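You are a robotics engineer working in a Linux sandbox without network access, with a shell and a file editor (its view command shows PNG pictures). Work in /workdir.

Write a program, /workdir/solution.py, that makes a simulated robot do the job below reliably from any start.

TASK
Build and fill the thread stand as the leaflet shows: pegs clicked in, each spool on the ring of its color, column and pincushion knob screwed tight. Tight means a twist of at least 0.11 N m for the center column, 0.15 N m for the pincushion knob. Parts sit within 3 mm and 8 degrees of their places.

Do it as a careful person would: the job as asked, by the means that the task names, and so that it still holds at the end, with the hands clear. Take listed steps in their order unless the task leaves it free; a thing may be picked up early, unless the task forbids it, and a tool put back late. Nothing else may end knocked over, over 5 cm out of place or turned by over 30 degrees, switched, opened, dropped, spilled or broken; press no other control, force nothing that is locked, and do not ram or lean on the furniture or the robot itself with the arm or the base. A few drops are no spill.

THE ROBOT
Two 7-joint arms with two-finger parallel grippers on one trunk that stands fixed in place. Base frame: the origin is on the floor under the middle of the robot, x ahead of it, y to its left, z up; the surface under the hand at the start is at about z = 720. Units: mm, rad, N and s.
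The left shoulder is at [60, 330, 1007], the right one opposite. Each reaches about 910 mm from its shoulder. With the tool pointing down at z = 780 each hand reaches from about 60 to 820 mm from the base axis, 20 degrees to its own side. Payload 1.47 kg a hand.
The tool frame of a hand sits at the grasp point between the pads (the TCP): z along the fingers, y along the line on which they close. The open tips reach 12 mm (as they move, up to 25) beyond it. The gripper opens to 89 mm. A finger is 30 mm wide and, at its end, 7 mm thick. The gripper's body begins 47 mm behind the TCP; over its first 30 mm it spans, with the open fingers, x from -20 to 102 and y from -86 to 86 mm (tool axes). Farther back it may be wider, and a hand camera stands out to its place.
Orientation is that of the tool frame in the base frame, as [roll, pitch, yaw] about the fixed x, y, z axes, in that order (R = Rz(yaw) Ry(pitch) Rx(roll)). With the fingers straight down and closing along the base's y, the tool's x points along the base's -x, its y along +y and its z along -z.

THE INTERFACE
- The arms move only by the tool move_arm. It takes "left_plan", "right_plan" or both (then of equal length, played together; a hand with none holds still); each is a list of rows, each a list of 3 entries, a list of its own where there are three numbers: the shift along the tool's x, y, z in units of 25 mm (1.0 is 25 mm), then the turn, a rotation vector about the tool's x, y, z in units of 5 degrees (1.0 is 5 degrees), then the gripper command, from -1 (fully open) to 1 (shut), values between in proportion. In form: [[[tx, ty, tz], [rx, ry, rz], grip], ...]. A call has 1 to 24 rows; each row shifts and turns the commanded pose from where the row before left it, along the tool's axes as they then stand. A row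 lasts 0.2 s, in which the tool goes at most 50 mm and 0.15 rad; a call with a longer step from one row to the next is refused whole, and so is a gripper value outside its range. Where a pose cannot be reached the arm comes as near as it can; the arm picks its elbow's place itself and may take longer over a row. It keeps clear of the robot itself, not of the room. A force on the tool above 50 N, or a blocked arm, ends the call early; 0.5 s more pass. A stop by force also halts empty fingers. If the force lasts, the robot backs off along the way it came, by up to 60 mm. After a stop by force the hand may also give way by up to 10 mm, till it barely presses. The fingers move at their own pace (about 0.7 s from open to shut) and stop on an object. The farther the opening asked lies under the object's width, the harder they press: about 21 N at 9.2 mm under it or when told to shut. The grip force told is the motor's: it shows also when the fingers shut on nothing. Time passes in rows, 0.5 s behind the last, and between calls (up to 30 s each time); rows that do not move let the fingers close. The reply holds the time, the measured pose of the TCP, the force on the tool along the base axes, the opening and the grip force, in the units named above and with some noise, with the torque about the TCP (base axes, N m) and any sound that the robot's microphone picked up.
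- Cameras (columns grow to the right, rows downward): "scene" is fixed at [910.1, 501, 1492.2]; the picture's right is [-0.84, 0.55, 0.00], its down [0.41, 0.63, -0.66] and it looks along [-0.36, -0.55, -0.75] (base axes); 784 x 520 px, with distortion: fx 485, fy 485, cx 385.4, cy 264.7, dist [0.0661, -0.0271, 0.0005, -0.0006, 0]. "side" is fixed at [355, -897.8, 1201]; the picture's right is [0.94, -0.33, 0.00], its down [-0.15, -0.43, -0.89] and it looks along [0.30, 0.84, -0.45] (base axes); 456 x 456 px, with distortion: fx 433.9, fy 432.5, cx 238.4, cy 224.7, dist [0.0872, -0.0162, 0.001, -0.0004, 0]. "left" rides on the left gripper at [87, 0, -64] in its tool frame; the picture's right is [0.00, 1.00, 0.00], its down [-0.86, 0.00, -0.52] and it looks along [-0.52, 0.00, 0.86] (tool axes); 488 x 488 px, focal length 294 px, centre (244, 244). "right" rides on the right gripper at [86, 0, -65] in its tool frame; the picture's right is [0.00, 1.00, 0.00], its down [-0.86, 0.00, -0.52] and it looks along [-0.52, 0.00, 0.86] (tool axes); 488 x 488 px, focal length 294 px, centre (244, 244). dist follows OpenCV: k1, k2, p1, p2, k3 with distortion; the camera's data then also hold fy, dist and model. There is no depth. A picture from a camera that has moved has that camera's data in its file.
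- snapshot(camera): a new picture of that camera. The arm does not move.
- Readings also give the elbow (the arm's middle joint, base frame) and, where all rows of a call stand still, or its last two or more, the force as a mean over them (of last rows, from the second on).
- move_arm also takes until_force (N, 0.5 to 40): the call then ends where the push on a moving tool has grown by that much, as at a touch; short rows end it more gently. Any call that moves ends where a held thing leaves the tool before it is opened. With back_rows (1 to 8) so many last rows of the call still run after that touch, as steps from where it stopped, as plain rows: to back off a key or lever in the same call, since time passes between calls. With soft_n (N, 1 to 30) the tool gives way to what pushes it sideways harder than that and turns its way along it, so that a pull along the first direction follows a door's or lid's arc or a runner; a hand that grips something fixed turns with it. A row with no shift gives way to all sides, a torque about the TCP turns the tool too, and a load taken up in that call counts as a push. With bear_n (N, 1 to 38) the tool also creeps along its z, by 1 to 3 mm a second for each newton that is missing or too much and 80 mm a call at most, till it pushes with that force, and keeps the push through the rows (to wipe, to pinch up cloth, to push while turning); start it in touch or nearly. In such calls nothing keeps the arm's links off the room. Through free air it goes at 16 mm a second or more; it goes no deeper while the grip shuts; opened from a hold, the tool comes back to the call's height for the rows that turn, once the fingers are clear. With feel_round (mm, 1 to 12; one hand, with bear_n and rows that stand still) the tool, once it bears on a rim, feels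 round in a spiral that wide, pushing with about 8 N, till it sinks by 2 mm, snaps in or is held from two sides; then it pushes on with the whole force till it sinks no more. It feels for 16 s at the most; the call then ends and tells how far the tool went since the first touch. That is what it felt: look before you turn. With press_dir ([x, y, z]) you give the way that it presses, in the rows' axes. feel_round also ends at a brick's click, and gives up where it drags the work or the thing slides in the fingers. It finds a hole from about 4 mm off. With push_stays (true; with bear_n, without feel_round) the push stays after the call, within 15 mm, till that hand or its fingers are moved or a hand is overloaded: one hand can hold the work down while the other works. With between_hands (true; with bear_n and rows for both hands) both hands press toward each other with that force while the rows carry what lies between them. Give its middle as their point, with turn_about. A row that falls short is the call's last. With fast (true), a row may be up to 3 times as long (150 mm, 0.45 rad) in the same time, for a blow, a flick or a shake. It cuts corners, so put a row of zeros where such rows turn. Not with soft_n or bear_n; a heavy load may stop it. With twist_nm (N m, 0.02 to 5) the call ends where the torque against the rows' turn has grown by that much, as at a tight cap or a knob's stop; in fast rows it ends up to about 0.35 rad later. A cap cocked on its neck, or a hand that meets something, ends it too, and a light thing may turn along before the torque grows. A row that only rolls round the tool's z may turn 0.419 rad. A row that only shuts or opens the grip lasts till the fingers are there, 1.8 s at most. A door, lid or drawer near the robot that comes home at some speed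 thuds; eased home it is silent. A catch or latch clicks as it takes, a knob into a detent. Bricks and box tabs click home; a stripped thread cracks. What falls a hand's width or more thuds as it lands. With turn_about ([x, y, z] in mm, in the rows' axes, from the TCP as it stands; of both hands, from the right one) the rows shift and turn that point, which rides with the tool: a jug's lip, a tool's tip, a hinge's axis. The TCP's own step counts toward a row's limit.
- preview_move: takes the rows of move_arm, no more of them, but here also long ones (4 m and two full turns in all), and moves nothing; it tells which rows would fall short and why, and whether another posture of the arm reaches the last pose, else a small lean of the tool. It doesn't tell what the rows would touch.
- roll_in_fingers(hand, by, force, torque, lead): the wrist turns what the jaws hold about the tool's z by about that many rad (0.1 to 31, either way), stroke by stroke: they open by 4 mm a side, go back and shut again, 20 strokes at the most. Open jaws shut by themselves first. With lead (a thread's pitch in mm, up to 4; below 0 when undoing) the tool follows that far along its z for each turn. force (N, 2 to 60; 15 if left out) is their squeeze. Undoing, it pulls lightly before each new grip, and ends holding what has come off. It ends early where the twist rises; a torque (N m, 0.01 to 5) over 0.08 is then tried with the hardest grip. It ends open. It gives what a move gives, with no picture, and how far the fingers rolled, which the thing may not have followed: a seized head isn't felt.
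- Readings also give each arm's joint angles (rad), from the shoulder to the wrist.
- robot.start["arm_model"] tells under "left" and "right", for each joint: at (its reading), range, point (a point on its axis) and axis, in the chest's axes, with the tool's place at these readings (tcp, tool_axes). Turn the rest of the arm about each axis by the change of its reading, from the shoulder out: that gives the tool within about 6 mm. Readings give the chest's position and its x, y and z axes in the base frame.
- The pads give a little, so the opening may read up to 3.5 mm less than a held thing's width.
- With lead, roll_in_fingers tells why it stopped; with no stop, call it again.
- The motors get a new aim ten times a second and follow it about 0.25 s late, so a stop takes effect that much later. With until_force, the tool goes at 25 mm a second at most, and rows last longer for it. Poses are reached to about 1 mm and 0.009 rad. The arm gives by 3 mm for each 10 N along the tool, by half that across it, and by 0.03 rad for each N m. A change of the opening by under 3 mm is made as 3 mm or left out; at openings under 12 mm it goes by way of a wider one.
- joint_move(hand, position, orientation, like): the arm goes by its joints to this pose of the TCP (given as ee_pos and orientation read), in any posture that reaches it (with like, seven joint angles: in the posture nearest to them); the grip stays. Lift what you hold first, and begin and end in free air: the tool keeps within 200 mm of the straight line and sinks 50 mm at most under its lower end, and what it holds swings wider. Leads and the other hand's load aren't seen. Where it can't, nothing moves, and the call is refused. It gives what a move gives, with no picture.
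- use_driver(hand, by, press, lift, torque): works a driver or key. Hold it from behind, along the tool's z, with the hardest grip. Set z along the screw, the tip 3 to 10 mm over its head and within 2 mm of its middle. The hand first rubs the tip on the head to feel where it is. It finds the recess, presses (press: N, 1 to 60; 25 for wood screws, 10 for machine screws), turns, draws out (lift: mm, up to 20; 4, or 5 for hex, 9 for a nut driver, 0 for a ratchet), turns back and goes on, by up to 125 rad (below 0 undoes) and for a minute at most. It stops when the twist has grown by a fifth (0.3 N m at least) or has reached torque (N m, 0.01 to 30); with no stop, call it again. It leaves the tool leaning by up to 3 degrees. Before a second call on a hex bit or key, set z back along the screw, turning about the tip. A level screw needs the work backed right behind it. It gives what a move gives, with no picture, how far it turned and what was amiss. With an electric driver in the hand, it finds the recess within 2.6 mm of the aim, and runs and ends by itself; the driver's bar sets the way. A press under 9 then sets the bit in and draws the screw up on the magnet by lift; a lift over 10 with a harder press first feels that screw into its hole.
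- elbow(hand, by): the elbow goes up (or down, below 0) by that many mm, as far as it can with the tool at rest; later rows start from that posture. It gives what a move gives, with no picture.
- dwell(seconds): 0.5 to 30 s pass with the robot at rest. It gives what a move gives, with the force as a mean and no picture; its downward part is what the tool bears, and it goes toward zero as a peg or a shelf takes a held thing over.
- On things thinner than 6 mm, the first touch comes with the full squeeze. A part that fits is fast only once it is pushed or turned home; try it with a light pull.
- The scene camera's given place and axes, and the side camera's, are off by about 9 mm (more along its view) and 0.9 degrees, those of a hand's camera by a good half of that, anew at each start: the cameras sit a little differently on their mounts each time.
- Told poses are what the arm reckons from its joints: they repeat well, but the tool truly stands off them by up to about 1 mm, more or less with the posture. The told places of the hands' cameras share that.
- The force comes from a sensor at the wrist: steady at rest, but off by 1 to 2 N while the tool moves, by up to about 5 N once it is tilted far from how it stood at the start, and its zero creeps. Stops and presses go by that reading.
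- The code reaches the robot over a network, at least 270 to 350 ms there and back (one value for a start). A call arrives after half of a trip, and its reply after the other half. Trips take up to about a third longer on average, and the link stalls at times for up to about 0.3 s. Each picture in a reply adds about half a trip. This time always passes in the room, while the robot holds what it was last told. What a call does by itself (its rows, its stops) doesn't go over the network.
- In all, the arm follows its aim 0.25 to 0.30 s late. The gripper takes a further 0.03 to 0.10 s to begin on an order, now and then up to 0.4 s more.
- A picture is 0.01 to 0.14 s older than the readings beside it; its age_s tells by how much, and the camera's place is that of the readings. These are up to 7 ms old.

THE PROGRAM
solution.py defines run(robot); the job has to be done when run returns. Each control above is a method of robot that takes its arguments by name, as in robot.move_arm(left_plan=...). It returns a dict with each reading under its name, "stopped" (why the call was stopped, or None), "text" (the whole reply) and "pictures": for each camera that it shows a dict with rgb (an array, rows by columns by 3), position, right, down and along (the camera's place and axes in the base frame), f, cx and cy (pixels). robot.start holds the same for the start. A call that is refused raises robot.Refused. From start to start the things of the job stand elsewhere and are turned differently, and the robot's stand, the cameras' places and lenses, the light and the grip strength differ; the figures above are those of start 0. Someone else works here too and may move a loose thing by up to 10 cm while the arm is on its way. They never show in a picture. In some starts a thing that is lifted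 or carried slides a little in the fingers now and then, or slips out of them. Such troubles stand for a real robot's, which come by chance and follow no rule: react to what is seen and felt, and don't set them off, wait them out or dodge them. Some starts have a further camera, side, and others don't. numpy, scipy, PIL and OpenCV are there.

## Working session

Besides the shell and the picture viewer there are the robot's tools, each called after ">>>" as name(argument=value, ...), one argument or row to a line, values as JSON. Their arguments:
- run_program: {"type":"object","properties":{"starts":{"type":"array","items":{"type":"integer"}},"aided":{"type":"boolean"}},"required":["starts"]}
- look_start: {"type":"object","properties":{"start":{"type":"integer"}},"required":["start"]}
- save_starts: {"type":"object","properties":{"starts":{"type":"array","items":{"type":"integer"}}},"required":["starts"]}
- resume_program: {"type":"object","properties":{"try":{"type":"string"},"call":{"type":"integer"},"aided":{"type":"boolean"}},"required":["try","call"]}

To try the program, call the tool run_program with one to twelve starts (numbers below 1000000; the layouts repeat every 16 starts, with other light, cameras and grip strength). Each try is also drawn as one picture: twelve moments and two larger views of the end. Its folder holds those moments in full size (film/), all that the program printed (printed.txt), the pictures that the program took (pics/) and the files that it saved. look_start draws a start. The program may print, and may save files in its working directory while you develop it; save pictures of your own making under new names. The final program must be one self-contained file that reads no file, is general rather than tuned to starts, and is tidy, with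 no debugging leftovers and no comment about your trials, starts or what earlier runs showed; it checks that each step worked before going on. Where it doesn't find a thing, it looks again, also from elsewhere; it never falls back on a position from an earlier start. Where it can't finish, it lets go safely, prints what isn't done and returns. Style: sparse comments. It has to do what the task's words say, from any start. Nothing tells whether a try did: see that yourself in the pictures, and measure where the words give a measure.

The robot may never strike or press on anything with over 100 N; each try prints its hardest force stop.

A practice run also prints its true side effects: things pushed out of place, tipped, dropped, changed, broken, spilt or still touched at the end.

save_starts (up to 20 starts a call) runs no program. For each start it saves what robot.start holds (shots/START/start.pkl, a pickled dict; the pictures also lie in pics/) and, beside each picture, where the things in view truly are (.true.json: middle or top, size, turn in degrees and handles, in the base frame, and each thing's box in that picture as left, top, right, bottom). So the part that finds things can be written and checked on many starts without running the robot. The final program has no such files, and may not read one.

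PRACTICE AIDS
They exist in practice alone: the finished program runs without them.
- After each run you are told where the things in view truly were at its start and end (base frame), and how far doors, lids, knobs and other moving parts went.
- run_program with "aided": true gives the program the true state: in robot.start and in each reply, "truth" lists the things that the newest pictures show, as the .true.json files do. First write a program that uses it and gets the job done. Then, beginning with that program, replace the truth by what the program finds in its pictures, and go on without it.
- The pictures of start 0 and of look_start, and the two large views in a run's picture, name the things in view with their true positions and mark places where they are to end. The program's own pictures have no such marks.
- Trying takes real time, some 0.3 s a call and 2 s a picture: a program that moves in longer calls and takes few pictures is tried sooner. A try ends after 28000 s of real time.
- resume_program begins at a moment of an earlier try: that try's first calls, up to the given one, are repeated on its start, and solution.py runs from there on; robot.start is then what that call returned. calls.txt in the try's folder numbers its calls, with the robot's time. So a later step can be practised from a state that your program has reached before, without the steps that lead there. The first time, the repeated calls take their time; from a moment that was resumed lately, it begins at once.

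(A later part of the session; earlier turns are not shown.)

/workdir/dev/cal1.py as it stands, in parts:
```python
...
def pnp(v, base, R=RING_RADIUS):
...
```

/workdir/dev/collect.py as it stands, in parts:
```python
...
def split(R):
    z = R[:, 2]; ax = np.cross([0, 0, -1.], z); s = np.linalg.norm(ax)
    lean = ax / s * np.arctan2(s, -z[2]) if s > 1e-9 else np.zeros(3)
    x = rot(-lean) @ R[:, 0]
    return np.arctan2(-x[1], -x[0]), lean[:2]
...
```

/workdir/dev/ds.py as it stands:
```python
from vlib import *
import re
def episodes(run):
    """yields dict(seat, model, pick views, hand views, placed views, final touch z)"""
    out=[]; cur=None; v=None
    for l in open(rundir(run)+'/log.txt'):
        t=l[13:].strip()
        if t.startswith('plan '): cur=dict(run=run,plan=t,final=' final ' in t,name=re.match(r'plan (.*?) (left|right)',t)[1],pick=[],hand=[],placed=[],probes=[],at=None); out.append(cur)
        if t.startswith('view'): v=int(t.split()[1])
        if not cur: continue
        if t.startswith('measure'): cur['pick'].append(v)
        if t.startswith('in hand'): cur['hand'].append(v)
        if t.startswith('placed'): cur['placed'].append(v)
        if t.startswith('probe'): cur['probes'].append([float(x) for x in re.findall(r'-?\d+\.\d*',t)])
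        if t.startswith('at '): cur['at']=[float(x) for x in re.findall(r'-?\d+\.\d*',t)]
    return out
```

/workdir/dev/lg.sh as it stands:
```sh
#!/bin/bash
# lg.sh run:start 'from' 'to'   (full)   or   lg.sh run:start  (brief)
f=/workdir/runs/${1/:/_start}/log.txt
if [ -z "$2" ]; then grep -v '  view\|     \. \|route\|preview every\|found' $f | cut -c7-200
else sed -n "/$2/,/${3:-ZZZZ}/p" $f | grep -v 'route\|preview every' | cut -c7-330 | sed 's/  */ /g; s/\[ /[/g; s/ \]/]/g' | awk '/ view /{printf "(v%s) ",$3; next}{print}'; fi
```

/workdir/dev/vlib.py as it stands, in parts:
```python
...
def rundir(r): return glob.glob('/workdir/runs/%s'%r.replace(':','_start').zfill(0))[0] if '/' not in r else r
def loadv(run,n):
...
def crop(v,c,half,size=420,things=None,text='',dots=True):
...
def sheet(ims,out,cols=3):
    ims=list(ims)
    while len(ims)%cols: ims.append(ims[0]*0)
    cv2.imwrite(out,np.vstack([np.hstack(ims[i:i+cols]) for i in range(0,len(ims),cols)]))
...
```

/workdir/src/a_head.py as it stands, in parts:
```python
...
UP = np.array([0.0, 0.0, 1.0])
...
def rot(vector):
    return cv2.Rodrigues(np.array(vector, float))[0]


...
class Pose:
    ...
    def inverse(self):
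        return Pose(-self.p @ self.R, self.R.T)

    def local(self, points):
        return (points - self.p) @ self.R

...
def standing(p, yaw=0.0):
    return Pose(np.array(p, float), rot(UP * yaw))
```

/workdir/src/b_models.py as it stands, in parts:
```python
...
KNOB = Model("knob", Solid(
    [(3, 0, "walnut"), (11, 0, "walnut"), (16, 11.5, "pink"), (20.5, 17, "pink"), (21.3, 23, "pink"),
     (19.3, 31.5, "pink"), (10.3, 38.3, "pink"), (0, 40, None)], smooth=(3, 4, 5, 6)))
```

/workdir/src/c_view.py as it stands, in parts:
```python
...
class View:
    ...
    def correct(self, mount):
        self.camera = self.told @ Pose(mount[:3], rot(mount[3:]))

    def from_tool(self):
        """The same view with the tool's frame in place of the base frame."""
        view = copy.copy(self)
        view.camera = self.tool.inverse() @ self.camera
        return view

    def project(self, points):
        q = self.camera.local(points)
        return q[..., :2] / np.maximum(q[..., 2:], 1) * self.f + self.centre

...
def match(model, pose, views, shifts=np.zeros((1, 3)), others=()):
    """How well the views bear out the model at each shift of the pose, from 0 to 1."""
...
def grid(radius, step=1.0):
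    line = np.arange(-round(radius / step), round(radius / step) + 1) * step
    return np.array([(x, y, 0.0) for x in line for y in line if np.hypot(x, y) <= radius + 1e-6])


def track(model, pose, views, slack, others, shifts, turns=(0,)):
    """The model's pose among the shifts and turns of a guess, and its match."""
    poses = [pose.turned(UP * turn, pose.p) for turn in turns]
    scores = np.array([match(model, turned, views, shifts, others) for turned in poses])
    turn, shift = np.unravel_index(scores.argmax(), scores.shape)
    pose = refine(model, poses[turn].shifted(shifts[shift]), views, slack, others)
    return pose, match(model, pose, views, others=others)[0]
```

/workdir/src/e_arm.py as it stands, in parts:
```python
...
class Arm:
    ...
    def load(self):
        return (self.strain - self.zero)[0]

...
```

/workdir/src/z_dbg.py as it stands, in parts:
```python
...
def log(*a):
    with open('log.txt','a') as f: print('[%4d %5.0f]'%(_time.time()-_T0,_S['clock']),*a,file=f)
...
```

```bash
cd /workdir/dev; grep -n 'view\|measure knob' ../runs/009_start26/log.txt | tail -8 | cut -c1-120; N=$(ls ../runs/009_start26/v*.pkl | wc -l); cat > k1.py <<EOF
from vlib import *
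ims=[]
for n in ($N-1,$N):
    v=loadv('009:26',n); k=[t for t in v.things if t[0] is KNOB][0]
    ims+= [crop(v,k[1](KNOB.middle),35,things=[k],text=str(n)),crop(v,k[1](KNOB.middle),35,dots=False)]
sheet(ims,'/workdir/tmp/v.png',2)
EOF
python3 k1.py && echo ok; head -c 900 ../shots/0/pics/000_scene.true.json; ls ../shots
```

```text
1154:[3043  1159]   view 128 right
1155:[3043  1159] measure knob [ 666.9 -137.2  745.9] moved [ 1.1 -0.2  0.6] tilt 0.0 0.86 0.86
1158:[3045  1159] preview every row is in reach
1162:[3055  1168]   view 129 right
1163:[3056  1168] measure knob [ 666.1 -136.9  745. ] moved [-0.8  0.3 -0.9] tilt 43.4 0.85 0.85
1166:[3057  1168] preview every row is in reach
1170:[3068  1176]   view 130 right
1171:[3068  1176] measure knob [ 666.9 -136.7  745.8] moved [0.8 0.2 0.8] tilt 0.0 0.86 0.86
ok
{"time_s": 0.0, "things": [{"name": "red wooden spool", "centre": [594.0, -271.0, 748.0], "size": [30.0, 30.0, 44.0], "yaw": 13.0, "tilt": 0, "foot_top_z": [726.0, 770.0], "box": [299, 205, 314, 228]}, {"name": "orange wooden spool", "centre": [651.0, 77.0, 748.0], "size": [30.0, 30.0, 44.0], "yaw": -70.0, "tilt": 0, "foot_top_z": [726.0, 770.0], "box": [358, 321, 375, 348]}, {"name": "yellow wooden spool", "centre": [598.0, 304.0, 748.0], "size": [30.0, 30.0, 44.0], "yaw": -108.0, "tilt": 0, "foot_top_z": [726.0, 770.0], "box": [458, 404, 480, 434]}, {"name": "green wooden spool", "centre": [490.0, -120.0, 748.0], "size": [30.0, 30.0, 44.0], "yaw": 53.0, "tilt": 0, "foot_top_z": [726.0, 770.0], "box": [374, 227, 388, 250]}, {"name": "blue wooden spool", "centre": [595.0, -395.0, 748.0], "size": [30.0, 30.0, 44.0], "yaw": -180.0, "tilt": 0, "foot_top_z": [726.0, 770.0], "box": [275, 177,0
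1
10
11
12
13
14
15
2
3
4
5
6
7
8
9
```

View /workdir/tmp/v.png

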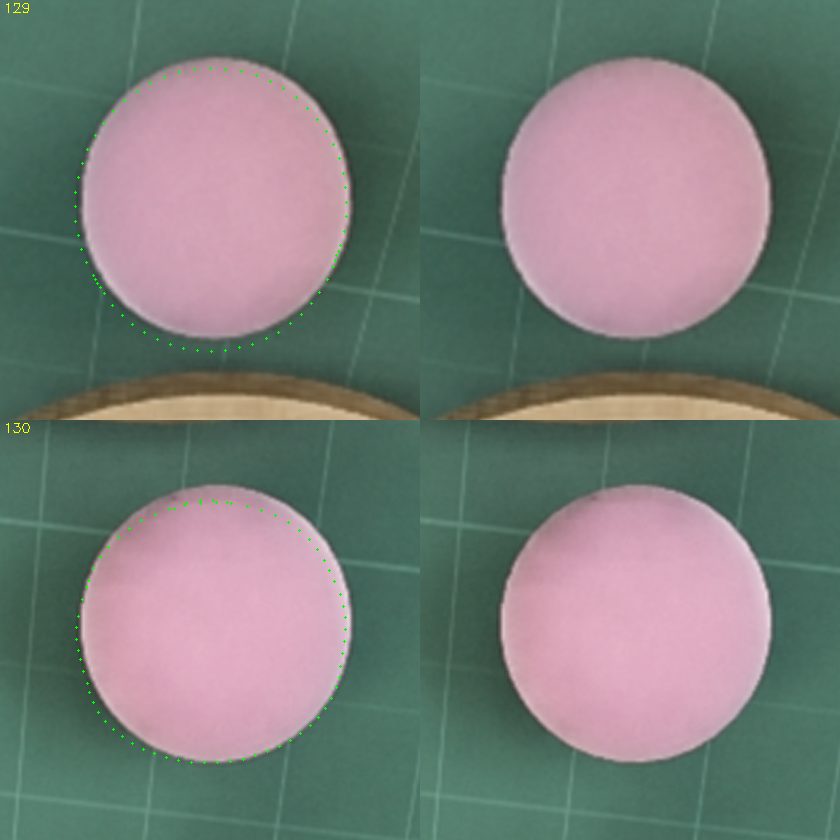

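```bash
cd /workdir/dev; for s in 17 21 22 23 26 28; do echo "== $s"; ./lg.sh 009:$s | grep -B2 'otherwise\|askew' | grep -v '^--\|SETBACK\|knob' | cut -c1-120; done; for s in 23 28; do grep -B6 "didn't get there" ../runs/009_start$s/log.txt | cut -c7-330; done
```

```text
== 17
  915] plan blue spool right final pitch 0 w 30 depth 12.0 open 44 [636.7 -77.4 789.6  -4.2  -0.   -0. ] [636.9 -77.1 78
  919] measure blue spool [632.9 -49.9 764.8] moved [-3.8 27.5 -1.7] tilt 0.0 0.31 0.31
  919] plan blue spool right final pitch 0 w 30 depth 12.0 open 36 [632.9 -49.9 787.9  -4.7  -0.    0. ] [636.9 -77.1 78
  924] measure blue spool [612.7 -68.  764.8] moved [-20.3 -18.   -0.1] tilt 0.1 0.34 0.34
  924] plan blue spool right final pitch 0 w 30 depth 12.0 open 44 [612.7 -68.  787.8  -4.2   0.    0. ] [636.9 -77.1 78
  928] measure blue spool [626.  -46.5 764.8] moved [13.4 21.4  0. ] tilt 0.0 0.34 0.34
  928] plan blue spool right  pitch 62 w 30 depth 1.5 open 39 [633.2 -66.  785.9  -1.2   1.    0.4] [ 489.6 -110.9  769.
  965] measure blue spool [610.4 -64.6 764.8] moved [-15.7 -18.1  -0.1] tilt 0.0 0.36 0.36
  965] plan blue spool right final pitch 0 w 30 depth 6.0 open 44 [610.4 -64.6 793.8  -1.   -0.    0. ] [636.9 -77.1 793
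  970] measure blue spool [623.8 -43.7 764.8] moved [13.4 20.9  0.1] tilt 0.0 0.38 0.38
== 21
  796] plan green spool right  pitch 0 w 30 depth 12.0 open 44 [505.8 -48.3 766.9  -1.4  -0.   -0.2] [553.   64.  771.3 
  805] measure green spool [515.2 -47.5 741.6] moved [ 4.   0.9 -2.8] tilt 19.4 0.8 0.8
  891] plan green spool right final pitch 10 w 30 depth 12.0 open 44 [740.8 -56.  801.1  -3.2  -0.   -0.2] [741.3 -55.6 
  896] measure green spool [710.7 -55.3 765.2] moved [-32.3   0.8 -13.1] tilt 4.3 0.34 0.34
== 22
== 23
== 26
== 28
  933] plan red spool right final pitch 0 w 30 depth 12.0 open 44 [ 477.9 -238.3  771.    -1.7    0.    -0. ] [586.9  16
  938] measure red spool [ 479.8 -236.8  747.6] moved [ 1.4  1.2 -0.3] tilt 7.3 0.84 0.84
  938] plan red spool right  pitch 0 w 30 depth 12.0 open 44 [ 477.1 -238.   770.4   -1.7    0.1   -0.1] [503.  -95.  77
  942] measure red spool [ 478.2 -238.4  747.1] moved [-1.5 -1.7 -0.5] tilt 2.8 0.84 0.84
  728]     . r [ 740.2 -257.1  769.4] [-1.92 -0.    0.  ] F [ 0.2  0.6 -0.4] T -0.02 w 43.7 0.1 q [-0.4 -1.3]
  730]     . r [ 740.3 -256.6  769.8] [-1.92 -0.    0.  ] F [ 0.4  0.3 -0.4] T -0.01 w 30.0 27.9 q [-0.4 -1.3]
  730] gripped 30.0 [ 0.   0.4 12.9]
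  731]     . r [ 740.6 -257.2  793.9] [-1.92 -0.    0.  ] F [ 0.2  0.4 -0.8] T -0.02 w 30.0 27.4 q [-0.4 -1.3]
  731] route 0 2 [624.19   6.68 857.09  -3.63   0.    -0.  ]
  733]     . r [ 716.3 -201.9  857.9] [-2.28 -0.   -0.  ] F [ 0.1  0.3 -0.4] T -0.02 w 0.0 22.7 q [-0.5 -0.9] | heard: thud | stopped in row 5 (right hand): the held thing left the tool; the commanded pose is now the measured one
  733] SETBACK the right arm didn't get there
  723]     . l [650.6 320.5 771.4] [ 2.44 -0.05 -0.07] F [-0.5 -0.8  0.6] T 0.01 w 44.0 0.1 q [-0.4 -1. ]
  724]     . l [650.3 320.1 771.1] [ 2.44 -0.05 -0.07] F [-0.5 -0.9  0.7] T 0.01 w 29.2 27.7 q [-0.4 -1. ]
  724] gripped 29.2 [ 0.1 -0.  13.2]
  725]     . l [650.  320.3 795.6] [ 2.44 -0.05 -0.07] F [-0.3 -0.9  0.6] T 0.01 w 29.2 27.4 q [-0.4 -1. ]
  725] route 0 1 [630.03  60.47 850.41   2.51  -0.05  -0.07]
  727]     . l [636.1 135.9 835.2] [ 2.49 -0.05 -0.07] F [-0.1 -0.6  0.5] T 0.02 w 0.0 22.4 q [-0.4 -0.5] | stopped in row 5 (left hand): the held thing left the tool; the commanded pose is now the measured one
  727] SETBACK the left arm didn't get there
```

```bash
cd /workdir/dev; python3 - <<'EOF'
import glob,re,collections
m=collections.defaultdict(list); f=collections.defaultdict(list)
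for fn in sorted(glob.glob('/workdir/runs/00[6-9]*/log.txt')):
    for l in open(fn):
        t=l[13:].strip()
        x=re.match(r'measure (.*?) \[.* tilt (\S+) (\S+) (\S+)',t)
        if x: m[x[1].split()[-1]+('L' if float(x[2])>30 else '')].append((min(float(x[3]),float(x[4])),fn.split('/')[3][1:].replace('_start',':')))
        x=re.match(r'found (.*?) \[.*\] (\S+) (\S+)',t)
        if x: f[x[1].split()[-1]+('L' if float(x[2])>30 else '')].append((float(x[3]),fn.split('/')[3][1:].replace('_start',':')))
for n,d in (('measure',m),('found',f)):
    for k,v in d.items():
        v.sort(); print(n,k,len(v),'median',v[len(v)//2][0],' '.join('%.2f(%s)'%x for x in v[:14]))
EOF
./lg.sh 009:28 | sed -n '/===== yellow/,/===== orange/p' | cut -c1-170
```

```text
measure columnL 50 median 0.66 0.55(09:21) 0.55(09:22) 0.55(09:23) 0.58(09:23) 0.59(09:21) 0.60(08:7) 0.60(09:28) 0.61(08:7) 0.61(09:22) 0.62(06:6) 0.62(07:6) 0.62(09:23) 0.63(09:23) 0.64(07:3)
measure column 30 median 0.56 0.35(09:21) 0.37(09:22) 0.45(08:6) 0.45(09:26) 0.46(09:17) 0.46(09:28) 0.48(09:26) 0.49(07:14) 0.51(07:3) 0.52(08:14) 0.52(08:9) 0.52(09:23) 0.54(08:7) 0.55(06:9)
measure peg 120 median 0.74 0.46(09:26) 0.49(08:6) 0.50(09:23) 0.51(09:21) 0.53(08:6) 0.53(09:22) 0.53(09:23) 0.54(08:14) 0.54(08:9) 0.54(09:21) 0.54(09:22) 0.54(09:26) 0.55(09:17) 0.55(09:22)
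measure spool 150 median 0.82 0.02(09:17) 0.03(09:17) 0.10(09:17) 0.10(09:22) 0.11(09:22) 0.13(09:22) 0.14(09:22) 0.31(09:17) 0.34(09:17) 0.34(09:17) 0.34(09:21) 0.35(09:26) 0.36(09:17) 0.38(09:17)
measure tier 20 median 0.81 0.78(07:9) 0.78(07:9) 0.80(08:14) 0.80(08:9) 0.80(08:9) 0.80(09:23) 0.80(09:26) 0.80(09:28) 0.81(07:9) 0.81(07:9) 0.81(08:6) 0.81(08:6) 0.81(08:7) 0.82(07:14)
measure spoolL 11 median 0.7 0.01(09:22) 0.59(09:28) 0.67(07:3) 0.67(09:28) 0.68(09:26) 0.70(09:26) 0.71(07:3) 0.71(09:23) 0.72(09:22) 0.72(09:23) 0.75(09:22)
measure bobbin 44 median 0.85 0.69(08:6) 0.72(09:28) 0.76(08:6) 0.79(09:23) 0.79(09:26) 0.80(09:23) 0.81(08:6) 0.82(08:9) 0.82(09:26) 0.82(09:28) 0.83(08:6) 0.83(08:7) 0.83(09:23) 0.83(09:23)
measure pegL 5 median 0.38 0.29(08:6) 0.36(08:6) 0.38(08:6) 0.40(08:6) 0.43(08:6)
measure knobL 11 median 0.81 0.00(08:6) 0.55(09:23) 0.58(09:23) 0.67(09:23) 0.70(09:23) 0.81(09:26) 0.83(09:26) 0.85(09:26) 0.85(09:26) 0.85(09:26) 0.87(09:26)
measure knob 18 median 0.86 0.61(08:9) 0.68(08:9) 0.76(08:6) 0.76(09:23) 0.78(08:9) 0.79(08:6) 0.80(09:28) 0.83(08:6) 0.85(09:23) 0.86(08:9) 0.86(09:26) 0.86(09:26) 0.86(09:26) 0.86(09:26)
found spool 101 median 0.78 0.59(09:22) 0.64(09:26) 0.65(08:7) 0.68(06:9) 0.68(08:9) 0.68(09:21) 0.69(07:9) 0.70(09:23) 0.70(09:28) 0.72(09:23) 0.72(09:26) 0.73(06:6) 0.73(06:9) 0.73(06:9)
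found knobL 11 median 0.72 0.62(09:23) 0.65(09:22) 0.68(08:7) 0.69(06:6) 0.70(08:6) 0.72(07:6) 0.72(09:28) 0.77(08:6) 0.77(09:17) 0.80(07:14) 0.81(08:14)
found columnL 16 median 0.63 0.52(09:21) 0.52(09:22) 0.57(07:14) 0.57(08:14) 0.59(09:17) 0.61(08:7) 0.61(09:23) 0.62(07:3) 0.63(07:9) 0.65(06:9) 0.66(09:26) 0.66(09:28) 0.67(06:6) 0.67(07:6)
found tier 16 median 0.82 0.48(09:17) 0.69(09:22) 0.77(09:23) 0.79(08:6) 0.80(06:6) 0.80(09:26) 0.81(07:9) 0.82(06:9) 0.82(07:3) 0.82(07:6) 0.82(08:7) 0.82(09:21) 0.82(09:28) 0.83(07:14)
found bobbin 64 median 0.87 0.62(08:7) 0.71(08:7) 0.73(09:23) 0.78(09:21) 0.79(09:26) 0.79(09:26) 0.80(09:17) 0.80(09:21) 0.82(06:9) 0.82(07:9) 0.82(09:22) 0.83(07:3) 0.83(07:6) 0.83(08:6)
found knob 6 median 0.6 0.57(07:9) 0.57(09:21) 0.58(06:9) 0.60(07:3) 0.61(08:9) 0.83(09:26)
found spoolL 5 median 0.71 0.62(07:3) 0.63(09:28) 0.71(09:26) 0.74(09:23) 0.78(09:22)
  708] ===== yellow spool
  714] plan yellow spool left final pitch 5 w 30 depth 12.0 open 44 [650.5 320.1 771.1   2.4  -0.1  -0.1] [693.3  13.  787.2   3.1  -0.   -0.1]
  716] measure yellow spool [651.3 319.3 748. ] moved [-0.1 -0.  -0.1] tilt 0.0 0.85 0.85
  718] measure yellow spool [651.3 319.4 747.9] moved [ 0.   0.  -0.1] tilt 0.0 0.87 0.84
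  724] gripped 29.2 [ 0.1 -0.  13.2]
  727] SETBACK the left arm didn't get there
  735] plan yellow spool left final pitch 5 w 30 depth 12.0 open 44 [645.3 232.  770.9   1.9  -0.1  -0. ] [693.3  13.  787.2   3.1  -0.   -0.1]
  742] measure yellow spool [645.5 231.1 748. ] moved [-0.2  0.1  0.1] tilt 0.0 0.85 0.85
  745] measure yellow spool [645.5 231.1 747.9] moved [-0.  -0.  -0.1] tilt 0.0 0.86 0.83
  750] gripped 29.9 [ 0.1  0.1 13.1]
  754] carrier base [641.  -15.8 726.2] 28.0 0.65
  754] in hand [-0.2 -1.2  0. ] [ 0.004 -0.005  0.   ] [0.77] slid [-0.7 -1.1  3.1] [ 0.01 -0.01  0.  ] 0.55
  757] in hand [-0.3  0.2 -0. ] [0.004 0.001 0.   ] [0.64] slid [-2.1  0.6  0.5] [ 0.03 -0.    0.  ] 0.7
  757] carrier base [640.9 -15.8 726.3] 28.0 0.71
  765] probe [-0.   0.4] -50.8 0.3
  765] at [-0.   0.4 -0.3] 0.3
  765] at [-0.   0.4 -0.3] 0.3
  765] at [-0.   0.4 -0.3] 0.3
  768] carrier base [641.1 -15.6 726.2] 27.9 0.68
  768] placed yellow spool [ 0.   0.  -2.1] -0.0 0.51
  768] ===== orange spool
```

```bash
cd /workdir/dev; cat > k2.py <<'EOF'
from ds import *
ims=[]
for run,name in (('009:28','yellow spool'),('009:28','orange spool'),('009:26','green spool')):
    e=[e for e in episodes(run) if e['name']==name and e['hand'] and e['final']][-1]
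    v=loadv(run,e['hand'][0]); m,p=v.held
    ims+=[crop(v,p(m.middle),30,things=[v.held],text=run+name+str(v.n))]
    v=loadv(run,e['hand'][1]); m,p=v.held
    ims+=[crop(v,p(m.middle),30,dots=False)]
    v=loadv(run,e['pick'][1]); m,p=[t for t in v.things if t[0] is m][0]
    ims+=[crop(v,p(m.middle),30,things=[(m,p)],text=run+name+str(v.n))]
sheet(ims,'/workdir/tmp/v.png',3)
EOF
python3 k2.py && echo ok
```

```text
ok
```

View /workdir/tmp/v.png

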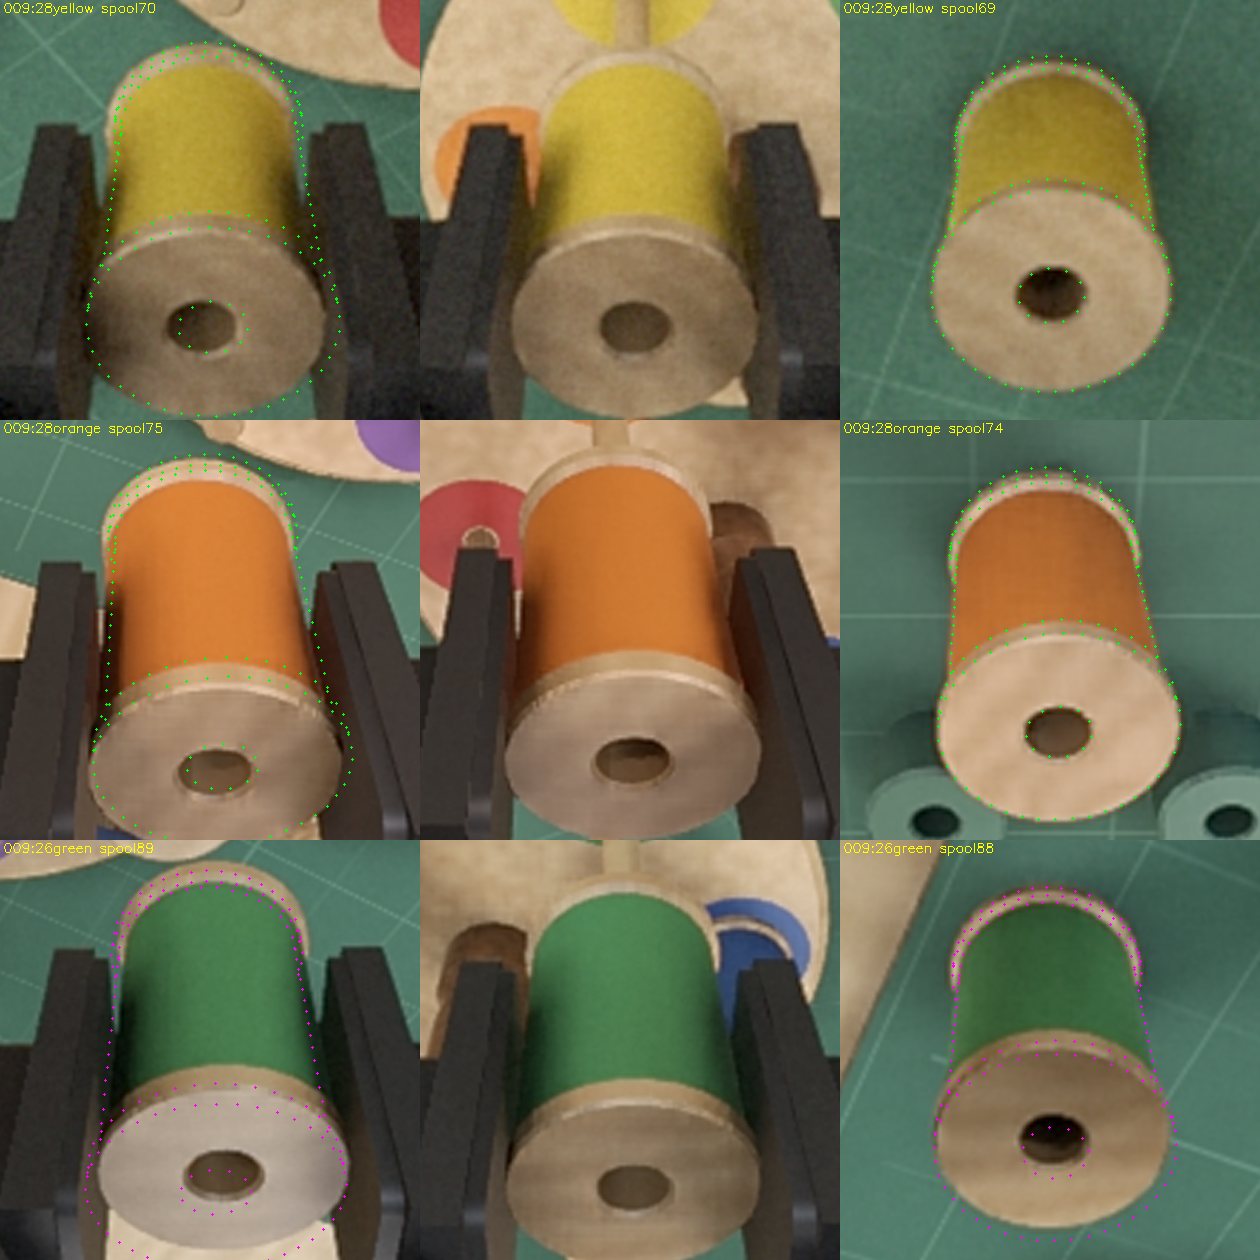

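```bash
cd /workdir/dev; ./lg.sh 009:26 '===== peg at yellow' '===== peg at red' | cut -c1-190 | sed 's/q \[.*\]//' | tail -52
```

```text
 307] . l [700.1 11.1 805.3] [3.09 0. -0.1] F [-0.6 0. 8.9] T 0.03 w 6.8 23.8 
 309] . l [700.4 11. 804.9] [3.09 0. -0.1] F [-0.7 0.4 10.1] T 0.03 w 6.8 23.6 
 310] . l [700.4 11.1 804.4] [3.09 0. -0.1] F [-0.3 0.5 11.4] T 0.03 w 6.8 23.9 
 310] pushed [-0.2 0.1 3.6] 11.2 0
 311] . l [700.6 11.4 804.4] [3.09 0. -0.09] F [1.5 -1.4 2.] T 0.02 w 6.8 23.6 
 312] . l [700.1 11.9 803.8] [3.09 0. -0.09] F [0.4 -0.3 0.1] T 0.03 w 14.0 0.1 
 314] . l [700.5 11.7 845.7] [3.09 0. -0.09] F [0.6 -0.5 0.3] T 0.03 w 14.0 0.0 
 316] . l [699. 11.8 834.4] [3.09 -0. -0.09] F [0.4 0.1 0.1] T 0.02 w 0.0 19.2 
 318] . l [699. 10.6 824.2] [3.09 -0. -0.09] F [0.3 -0.5 0.9] T 0.03 w 0.0 19.1  | stopped in row 6 (left hand): TOUCH
 319] . l [698.8 11.3 824.] [3.09 0. -0.09] F [0.7 -0.1 4.1] T 0.02 w 0.0 17.8 
 320] . l [699.5 10.6 824.2] [3.09 -0. -0.1] F [0.3 -0.1 8.3] T 0.03 w 0.0 18.3 
 321] . l [699. 11.4 823.4] [3.09 -0. -0.1] F [0.1 -0.1 12.7] T 0.03 w 0.0 18.2 
 322] . l [698.5 11.9 819.2] [3.09 -0. -0.1] F [0.3 -0.2 11.9] T 0.03 w 0.0 18.0  | heard: snap
 324] . l [698. 11.5 819.6] [3.09 0. -0.09] F [0.5 -0.8 2.7] T 0.02 w 0.0 18.5 
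 325] . l [699.2 11.7 845.7] [3.09 0.01 -0.09] F [0.7 -0.3 0.1] T 0.03 w 30.0 0.0 
 325] ===== peg at orange
 325] plan peg left final pitch 0 w 7 depth 9.0 open 21 [549.5 184.2 796.3 1.7 -0. 0.] [649.8 45.4 800.5 4.1 0. -0.]
 329] . l [536. 258.8 841.] [1.74 -0. 0.] F [0.5 -0.3 -0.1] T 0.03 w 60.0 0.2 
(v37)  329] measure peg [549.6 184.3 759.2] moved [0.2 0.1 0.] tilt 0.2 0.77 0.81
 331] . l [549. 185. 829.1] [1.74 0. 0.] F [0.4 -0.4 0.2] T 0.02 w 60.0 0.0 
(v38)  331] measure peg [549.7 184.3 759.] moved [0.1 -0.1 -0.2] tilt 0.2 0.79 0.54
 333] . l [549.1 184.9 822.9] [1.74 0. 0.] F [0.3 -0.4 0.2] T 0.02 w 20.8 0.1 
 335] . l [549.4 185.3 796.3] [1.74 -0. -0.01] F [0.4 -0.6 -0.4] T 0.02 w 20.8 0.0 
 336] . l [549.3 185.3 796.5] [1.74 -0. -0.01] F [0.3 -0.2 -0.1] T 0.02 w 6.8 23.7 
 336] gripped 6.8 [0.9 -0.1 16.5]
 338] . l [549. 185.2 820.5] [1.74 -0. -0.01] F [0.4 -0.2 0.] T 0.02 w 6.8 23.9 
 343] . l [609.3 -17.6 837.9] [4.13 0. 0.] F [0.4 -0.5 0.4] T 0.03 w 6.8 23.5 
(v39)  343] carrier base [646. -16.8 726.4] 26.5 0.69
 343] in hand [-1.3 -0.1 -0.] [0.002 0.001 0.] [0.35] slid [0.3 -0.3 20.7] [-0.02 0. 0.] 0.37
 345] . l [650.2 45. 821.5] [4.13 0. 0.] F [0.3 -0.4 0.2] T 0.02 w 6.8 23.9 
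(v40)  345] in hand [-0.2 0.1 0.] [0.001 0.002 0.] [0.39] slid [-2.8 -0.1 14.7] [0.04 0.01 0.] 0.53
 345] carrier base [646.1 -16.7 726.4] 26.6 0.73
 347] . l [650. 45.2 817.2] [4.13 0. -0.01] F [0.3 -0.8 0.6] T 0.02 w 6.8 23.7 
 349] . l [650. 45.8 809.1] [4.12 0. 0.] F [0.4 -0.5 0.3] T 0.02 w 6.8 23.6  | stopped in row 6 (left hand): TOUCH
 349] probe [0.2 0.2] -0.3 -0.3
 349] at [0.2 0.2 8.2] -0.3
 350] . l [649.9 46. 808.2] [4.12 -0. -0.01] F [1.2 -0.8 4.5] T 0.02 w 6.8 23.6 
 351] . l [649.3 46.2 805.9] [4.12 -0. -0.01] F [1.4 -0.2 6.5] T 0.02 w 6.8 23.7 
 353] . l [649.6 45.8 804.6] [4.12 -0. -0.01] F [0.2 0.4 10.5] T 0.02 w 6.8 23.5 
 354] . l [649.8 45.7 804.1] [4.12 -0. -0.01] F [-0.7 0.4 11.9] T 0.01 w 6.8 24.1 
 354] pushed [-0. 0.1 3.2] 11.3 0
 355] . l [649.4 45.4 804.9] [4.12 0. 0.] F [0.4 -0.5 -1.5] T 0.01 w 6.8 24.1 
 356] . l [649.6 45.5 806.4] [4.12 0. 0.] F [0.4 -0.3 0.4] T 0.02 w 14.0 0.0 
 358] . l [649.7 45.4 847.8] [4.12 0. 0.] F [0.4 -0.5 0.] T 0.01 w 14.0 0.0 
 360] . l [649.6 45.2 835.5] [4.12 0. 0.] F [0.7 -0.3 0.3] T 0.03 w 0.0 19.8 
 362] . l [649.9 45.1 824.4] [4.12 -0. -0.] F [0.7 -0.3 1.] T 0.02 w 0.0 19.3  | stopped in row 6 (left hand): TOUCH
 363] . l [650. 45.2 824.3] [4.12 -0. -0.01] F [0.6 -0.3 5.2] T 0.02 w 0.0 17.7 
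 364] . l [649.9 45.6 824.1] [4.12 -0. -0.01] F [0.9 -0.3 9.6] T 0.02 w 0.0 18.4 
 366] . l [648.5 45.6 819.6] [4.12 -0. -0.01] F [0.8 -0.4 9.6] T 0.03 w 0.0 17.6  | heard: snap
 367] . l [648.4 45.6 820.4] [4.12 -0. -0.] F [0.6 -0.3 0.4] T 0.02 w 0.0 19.5 
 368] . l [649.5 45.3 846.5] [4.12 0. 0.] F [0.5 -0.2 0.4] T 0.02 w 30.0 0.1 
 368] ===== peg at red
```

```bash
cd /workdir/dev; cat > cal2.py <<'EOF'
from cal1 import *
import re
def measure(run,a):
    ms=[l for l in open(rundir(run)+'/log.txt') if 'mount' in l]
    nums=[float(t) for t in re.findall(r'-?\d+\.\d*',ms[a][13:])]; mount=np.array(nums[:6]); base=standing(nums[6:9],np.radians(30))
    out=[]
    for n in range(5+21*a,22+21*a):
        v=loadv(run,n); v.correct(mount); b,dr,res,cnt=pnp(v,base)
        out.append((v.told,v.camera.inverse()@b,v.tool))
    return mount,base,out
def solve(out,z=None,tilt=True):
    def f(x):
        base=Pose(x[6:9],rot([x[10],x[11],0])@rot(UP*x[9])); r=[]
        for told,cb,tool in out:
            b=told@Pose(x[:3],rot(x[3:6]))@cb
            q=base.local(tool.p)
            r+=[(b(q)-tool.p)/0.2,Rotation.from_matrix(b.R@base.R.T).as_rotvec()/0.0015]
        r+=[x[10:12]/(0.003 if tilt else 1e-6),[(x[8]-726)/(0.01 if z else 100)]]
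        return np.concatenate(r)
    r=least_squares(f,np.r_[np.zeros(6),645,-15,726,0.52,0,0],x_scale=[1,1,1,.01,.01,.01,1,1,1,.01,.01,.01])
    return r.x,np.sqrt(np.mean(r.fun**2))
if __name__=='__main__':
  res={}
  for s in (17,21,22,23,26,28):
    for a in (0,1):
        mount,base,out=measure('010:%d'%s,a); res[s,a]=out
        print(s,a,'old      ',(mount*[1,1,1,1e3,1e3,1e3]).round(1),base.p)
        for name,o,z in (('all free ',out,None),('all z    ',out,1),('high z   ',out[5:11],1),('low z    ',out[11:],1),('tilted z ',out[:5],1)):
            x,e=solve(o,z); print(s,a,name,(x[:6]*[1,1,1,1e3,1e3,1e3]).round(1),x[6:9].round(2),(x[10:]*1e3).round(1),'rms %.2f'%e)
  pickle.dump({k:[tuple((p.p,p.R) for p in o) for o in v] for k,v in res.items()},open('/workdir/tmp/pnp.pkl','wb'))
EOF
python3 cal2.py
```

```text
17 0 old       [-0.5 -0.6  9.2  6.  -3.  -3. ] [644.12 -16.06 725.55]
17 0 all free  [-0.2 -0.6  8.9  5.6 -5.1 -0.6] [644.06 -16.09 725.85] [ 0.2 -0.5] rms 0.48
17 0 all z     [-0.2 -0.5  8.8  5.6 -5.  -0.7] [644.05 -16.09 726.  ] [ 0.2 -0.5] rms 0.48
17 0 high z    [  3.1  -0.6   8.7   5.2 -24.9  33.2] [644.13 -16.09 726.  ] [ 0.4 -0.6] rms 0.44
17 0 low z     [ -2.   -0.4   8.8   6.    6.1 -19.9] [644.05 -16.09 726.  ] [-0.  -0.6] rms 0.41
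17 0 tilted z  [ 0.1 -0.4  8.8  6.2 -6.7  1.7] [643.96 -16.1  726.  ] [0.7 0.1] rms 0.38
17 1 old       [ 4.9  5.5 12.7 13.   8.  -1. ] [644.36 -15.68 727.77]
17 1 all free  [ 5.3  4.9 13.  11.3  5.9  0.2] [644.46 -15.74 727.38] [-1.9 -1.5] rms 0.65
17 1 all z     [ 5.2  4.2 14.2 11.3  6.3 -0.5] [644.51 -15.76 726.  ] [-1.9 -1.5] rms 0.71
17 1 high z    [  -4.     4.1   14.1   10.7   69.  -104.9] [644.61 -15.76 726.  ] [-1.9 -2.1] rms 0.52
17 1 low z     [ -10.1    4.7   14.4   12.4  110.9 -176.9] [644.55 -15.53 726.  ] [-2.  -1.8] rms 0.52
17 1 tilted z  [ 5.   4.3 14.3 11.8  6.7 -0.5] [644.6  -15.81 726.  ] [-1.9 -0.8] rms 0.63
21 0 old       [ 2.2 -2.   6.6 -7.  -4.   3. ] [696.28 -16.83 724.91]
21 0 all free  [ 2.4 -1.5  6.  -5.8 -5.7  5.6] [696.28 -16.81 725.65] [-1.6  0.6] rms 0.58
21 0 all z     [ 2.4 -1.3  5.7 -5.8 -5.7  5.6] [696.27 -16.82 726.  ] [-1.6  0.6] rms 0.59
21 0 high z    [ -3.6  -1.4   5.6  -6.6  31.3 -54.2] [695.78 -16.24 726.  ] [-1.7  0.6] rms 0.34
21 0 low z     [ -4.7  -1.2   5.8  -5.6  37.6 -66.3] [696.33 -16.81 726.  ] [-1.8  0.7] rms 0.32
21 0 tilted z  [  3.2  -1.    5.7  -4.4 -10.1  12.6] [696.14 -16.94 726.  ] [-0.1  1.6] rms 0.45
21 1 old       [-3.9  2.5  3.8  4.  -0.   4. ] [694.55 -16.81 725.98]
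21 1 all free  [-3.5  3.2  3.   5.  -1.6  2.7] [694.36 -16.71 726.95] [-1.2  0.3] rms 0.63
21 1 all z     [-3.5  2.7  3.8  5.  -1.8  3. ] [694.39 -16.74 726.  ] [-1.2  0.3] rms 0.66
21 1 high z    [ -1.9   2.5   3.7   4.6 -11.3  19.3] [694.09 -17.25 726.  ] [-1.1  0.2] rms 0.69
21 1 low z     [ -1.9   2.8   3.8   5.4 -11.8  19.4] [694.28 -16.88 726.  ] [-1.5  0.5] rms 0.38
21 1 tilted z  [-3.4  2.7  3.8  4.8 -2.8  4.7] [694.56 -16.77 726.  ] [-0.9  0.3] rms 0.46
22 0 old       [-3.2  5.8 -0.7  1.  -2.   5. ] [643.22 -65.59 724.46]
22 0 all free  [-3.   5.9 -1.   1.6 -3.4  5.2] [643.25 -65.58 724.64] [-1.1  2.3] rms 0.60
22 0 all z     [-3.   6.6 -2.1  1.6 -3.4  5.2] [643.2 -65.6 726. ] [-1.1  2.3] rms 0.67
22 0 high z    [-3.8  6.5 -2.2  0.8  1.7 -2.1] [643.27 -65.69 726.  ] [-1.3  2.4] rms 0.55
22 0 low z     [ -0.3   6.5  -2.2   2.  -21.1  33.8] [643.27 -65.56 726.  ] [-1.   2.2] rms 0.46
22 0 tilted z  [-2.6  6.9 -2.1  2.9 -6.4 10.3] [642.93 -65.77 726.  ] [0.2 2.7] rms 0.53
22 1 old       [ 4.  -0.7 -6.7 -1.  -1.  12. ] [644.64 -64.56 727.29]
22 1 all free  [ 4.  -1.1 -6.5 -2.2 -1.3 13. ] [644.71 -64.67 727.09] [-0.7  0.5] rms 0.57
22 1 all z     [ 4.  -1.7 -5.5 -2.2 -1.6 13.5] [644.75 -64.7  726.  ] [-0.6  0.4] rms 0.61
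22 1 high z    [ 12.3  -1.2  -5.2  -3.3 -49.2  92.7] [644.14 -65.43 726.  ] [-0.9  0.2] rms 0.42
22 1 low z     [ -0.6  -1.7  -5.5  -1.4  25.2 -31.1] [644.8  -64.65 726.  ] [-0.6  0.6] rms 0.42
22 1 tilted z  [ 3.7 -1.6 -5.5 -2.  -0.7 12.5] [644.87 -64.69 726.  ] [-0.3  1.2] rms 0.52
23 0 old       [ 2.2  4.8 -0.8  1.  -3.   5. ] [695.3   34.59 725.26]
23 0 all free  [ 2.8  4.3 -0.2 -0.7 -5.1  7.6] [695.63  34.45 724.64] [ 1.7 -2. ] rms 0.75
23 0 all z     [ 2.8  5.  -1.4 -0.7 -5.2  7.8] [695.59  34.41 726.  ] [ 1.7 -2. ] rms 0.80
23 0 high z    [ -14.1    5.8   -0.9   -1.6  100.6 -167.3] [691.3   40.37 726.  ] [ 2.4 -1.8] rms 0.84
23 0 low z     [  7.9   5.5  -1.2  -0.  -37.2  60.8] [696.3   33.25 726.  ] [ 1.1 -1.9] rms 0.49
23 0 tilted z  [ 2.5  4.9 -1.4 -0.7 -5.1  7.1] [695.15  34.49 726.  ] [ 1.4 -1.5] rms 0.41
23 1 old       [ 5.7  0.7 -5.3 -4.  -8.   0. ] [693.86  34.45 727.24]
23 1 all free  [ 5.7 -0.1 -4.6 -5.6 -9.3  3.1] [694.09  34.31 726.41] [0.8 0.2] rms 0.49
23 1 all z     [ 5.7 -0.3 -4.3 -5.6 -9.3  3.1] [694.11  34.3  726.  ] [0.8 0.2] rms 0.49
23 1 high z    [ 10.2  -0.1  -4.1  -5.9 -35.7  46.7] [694.09  34.21 726.  ] [0.9 0.1] rms 0.37
23 1 low z     [ 15.    0.7  -3.7  -5.2 -63.5  92.1] [694.08  34.14 726.  ] [0.8 0. ] rms 0.37
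23 1 tilted z  [  6.   -0.2  -4.2  -5.7 -10.1   4.8] [694.12  34.36 726.  ] [1.4 0.2] rms 0.40
26 0 old       [-4.  -0.9  4.1  3.   8.   9. ] [645.37 -15.52 725.59]
26 0 all free  [-2.9  0.5  2.1  4.2  1.1 12.1] [645.04 -15.75 727.48] [-0.6  0.7] rms 1.02
26 0 all z     [-2.9 -0.3  3.4  4.2  1.2 11.9] [645.1  -15.72 726.  ] [-0.6  0.7] rms 1.06
26 0 high z    [ -24.6    2.6    5.1    4.5  134.6 -210.3] [645.15 -16.36 726.  ] [-1.6  0.2] rms 0.54
26 0 low z     [  2.4  -0.2   3.4   4.4 -31.8  66. ] [645.1  -15.64 726.  ] [-0.7  1.1] rms 0.62
26 0 tilted z  [-2.1 -0.1  3.3  5.6  0.3 15.6] [645.45 -15.19 726.  ] [1.1 0.5] rms 0.90
26 1 old       [  3.    2.5 -15.   -1.    1.   -6. ] [644.46 -15.74 726.47]
26 1 all free  [  2.7   1.6 -14.3  -3.4   1.4  -3.9] [644.66 -15.77 725.75] [ 0.7 -0.2] rms 0.48
26 1 all z     [  2.7   1.7 -14.5  -3.4   1.4  -4. ] [644.65 -15.77 726.  ] [ 0.7 -0.2] rms 0.49
26 1 high z    [  -8.3    1.9  -14.5   -3.9   63.7 -105.9] [644.56 -15.6  726.  ] [ 0.6 -0.3] rms 0.40
26 1 low z     [  9.5   2.2 -14.3  -3.1 -37.3  59.2] [644.71 -15.85 726.  ] [ 0.5 -0.2] rms 0.37
26 1 tilted z  [  2.9   1.7 -14.4  -3.2   1.1  -2.9] [644.55 -15.77 726.  ] [0.8 0. ] rms 0.30
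28 0 old       [-7.2 -1.5  6.3 -7.  11.   1. ] [643.9  -15.2  725.72]
28 0 all free  [-6.9 -1.   5.7 -5.3  8.7 -1.2] [643.83 -15.14 726.06] [-1.4 -0.2] rms 0.48
28 0 all z     [-6.9 -1.1  5.8 -5.3  8.7 -1.2] [643.83 -15.14 726.  ] [-1.4 -0.2] rms 0.48
28 0 high z    [ -2.3  -1.3   5.6  -5.6 -19.8  46.7] [643.76 -15.34 726.  ] [-1.6 -0.2] rms 0.42
28 0 low z     [-12.   -0.5   6.1  -4.9  39.6 -53.1] [643.88 -14.92 726.  ] [-1.5 -0.1] rms 0.30
28 0 tilted z  [-6.6 -1.1  5.9 -5.3  7.4  1. ] [643.88 -15.23 726.  ] [-1.3 -0.1] rms 0.31
28 1 old       [  0.2   1.3  -7.  -12.    3.    7. ] [645.2  -14.67 725.75]
28 1 all free  [  0.3   1.2  -6.8 -12.6   1.7   6.4] [645.29 -14.54 725.66] [-0.9  0.4] rms 0.55
28 1 all z     [  0.3   1.4  -7.1 -12.6   1.7   6.4] [645.28 -14.54 726.  ] [-0.9  0.4] rms 0.56
28 1 high z    [ -25.1    4.3   -5.2  -12.3  153.3 -240.6] [645.36 -14.64 726.  ] [-1.1  0.6] rms 0.44
28 1 low z     [ -5.8   1.6  -6.9 -12.1  37.6 -52.5] [645.34 -14.45 726.  ] [-1.4  0.4] rms 0.41
28 1 tilted z  [  0.5   1.5  -7.1 -12.5   1.3   7.4] [645.14 -14.61 726.  ] [-1.   0.7] rms 0.36
```

```bash
cd /workdir/dev; cat > cal3.py <<'EOF'
from cal2 import *
from ds import episodes
res={k:[tuple(Pose(*p) for p in o) for o in v] for k,v in pickle.load(open('/workdir/tmp/pnp.pkl','rb')).items()}
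M={k:solve(o[:5]+o[11:],1)[0][:6] for k,o in res.items()}
pickle.dump(M,open('/workdir/tmp/mounts.pkl','wb'))
def tcp_px(mount,v):
    v.correct(mount); return v.from_tool().project(np.array([[0,0,20.]]))[0]
for s in (17,21,22,23,26,28):
    run='009:%d'%s; ys={0:[],1:[]}
    for e in episodes(run):
        if not e['hand'] or 'spool' not in e['name'] and e['name'] not in ('bobbin','knob','tier'): continue
        v=loadv(run,e['hand'][0]); a=int(v.d['hand']=='left'); m=v.held[0]; hold=Pose(*v.d['world']['hold']); r=[]
        for mount in (v.d['mount'],M[s,a]):
            v.correct(mount); p,sc=track(m,hold,[v.from_tool()],[3,3,0.5,0.015,0.015,0.02],(),grid(3,0.5))
            r.append(p(m.middle)[1])
        ys[a].append(r)
    for a in (0,1):
        if ys[a]: y=np.array(ys[a]); print(s,a,'old',y[:,0].round(1),'new',y[:,1].round(1))
EOF
python3 cal3.py
```

```text
17 0 old [-0.3  1.3  1.3  1.4  1.3] new [-0.3  1.3  1.4  1.4  1.3]
17 1 old [-1.1 -1.   0.4] new [-0.9 -1.   0.5]
21 0 old [1.  0.1 0.8] new [ 0.8 -0.   0.6]
21 1 old [ 0.4  0.4  0.2 -0.3] new [ 0.5  0.5  0.3 -0.2]
22 0 old [-1.2 -0.7  1.5  0.  -0.4 -0.5 -0.5] new [-1.1 -0.5  1.5  0.2 -0.1 -0.3 -0.3]
22 1 old [-0.7  0.7] new [-0.6  0.9]
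23 0 old [0.8 0.5 0.4 1.1 1.4 0.9 0.3 1.1] new [0.9 0.5 0.4 1.1 1.3 1.  0.2 1.1]
23 1 old [ 0.1  0.3  0.9  0.3  0.8  0.6 -0.7] new [ 0.1  0.3  0.9  0.4  0.8  0.6 -0.6]
26 0 old [ 0.4  0.3 -0.2  1.1  1.2 -0.2] new [ 0.6  0.5 -0.   1.3  1.4  0.1]
26 1 old [ 0.4  0.3  0.4  0.5  0.7 -0.1] new [ 0.1  0.1  0.2  0.3  0.5 -0.3]
28 0 old [-0.8 -1.8 -0.4  0.3 -0.8 -1.2 -1.9 -1.1] new [-0.5 -1.6 -0.2  0.7 -0.5 -0.9 -1.9 -0.5]
28 1 old [-1.3 -0.1 -0.5  0.4 -0.5] new [-1.4 -0.1 -0.5  0.4 -0.5]
```

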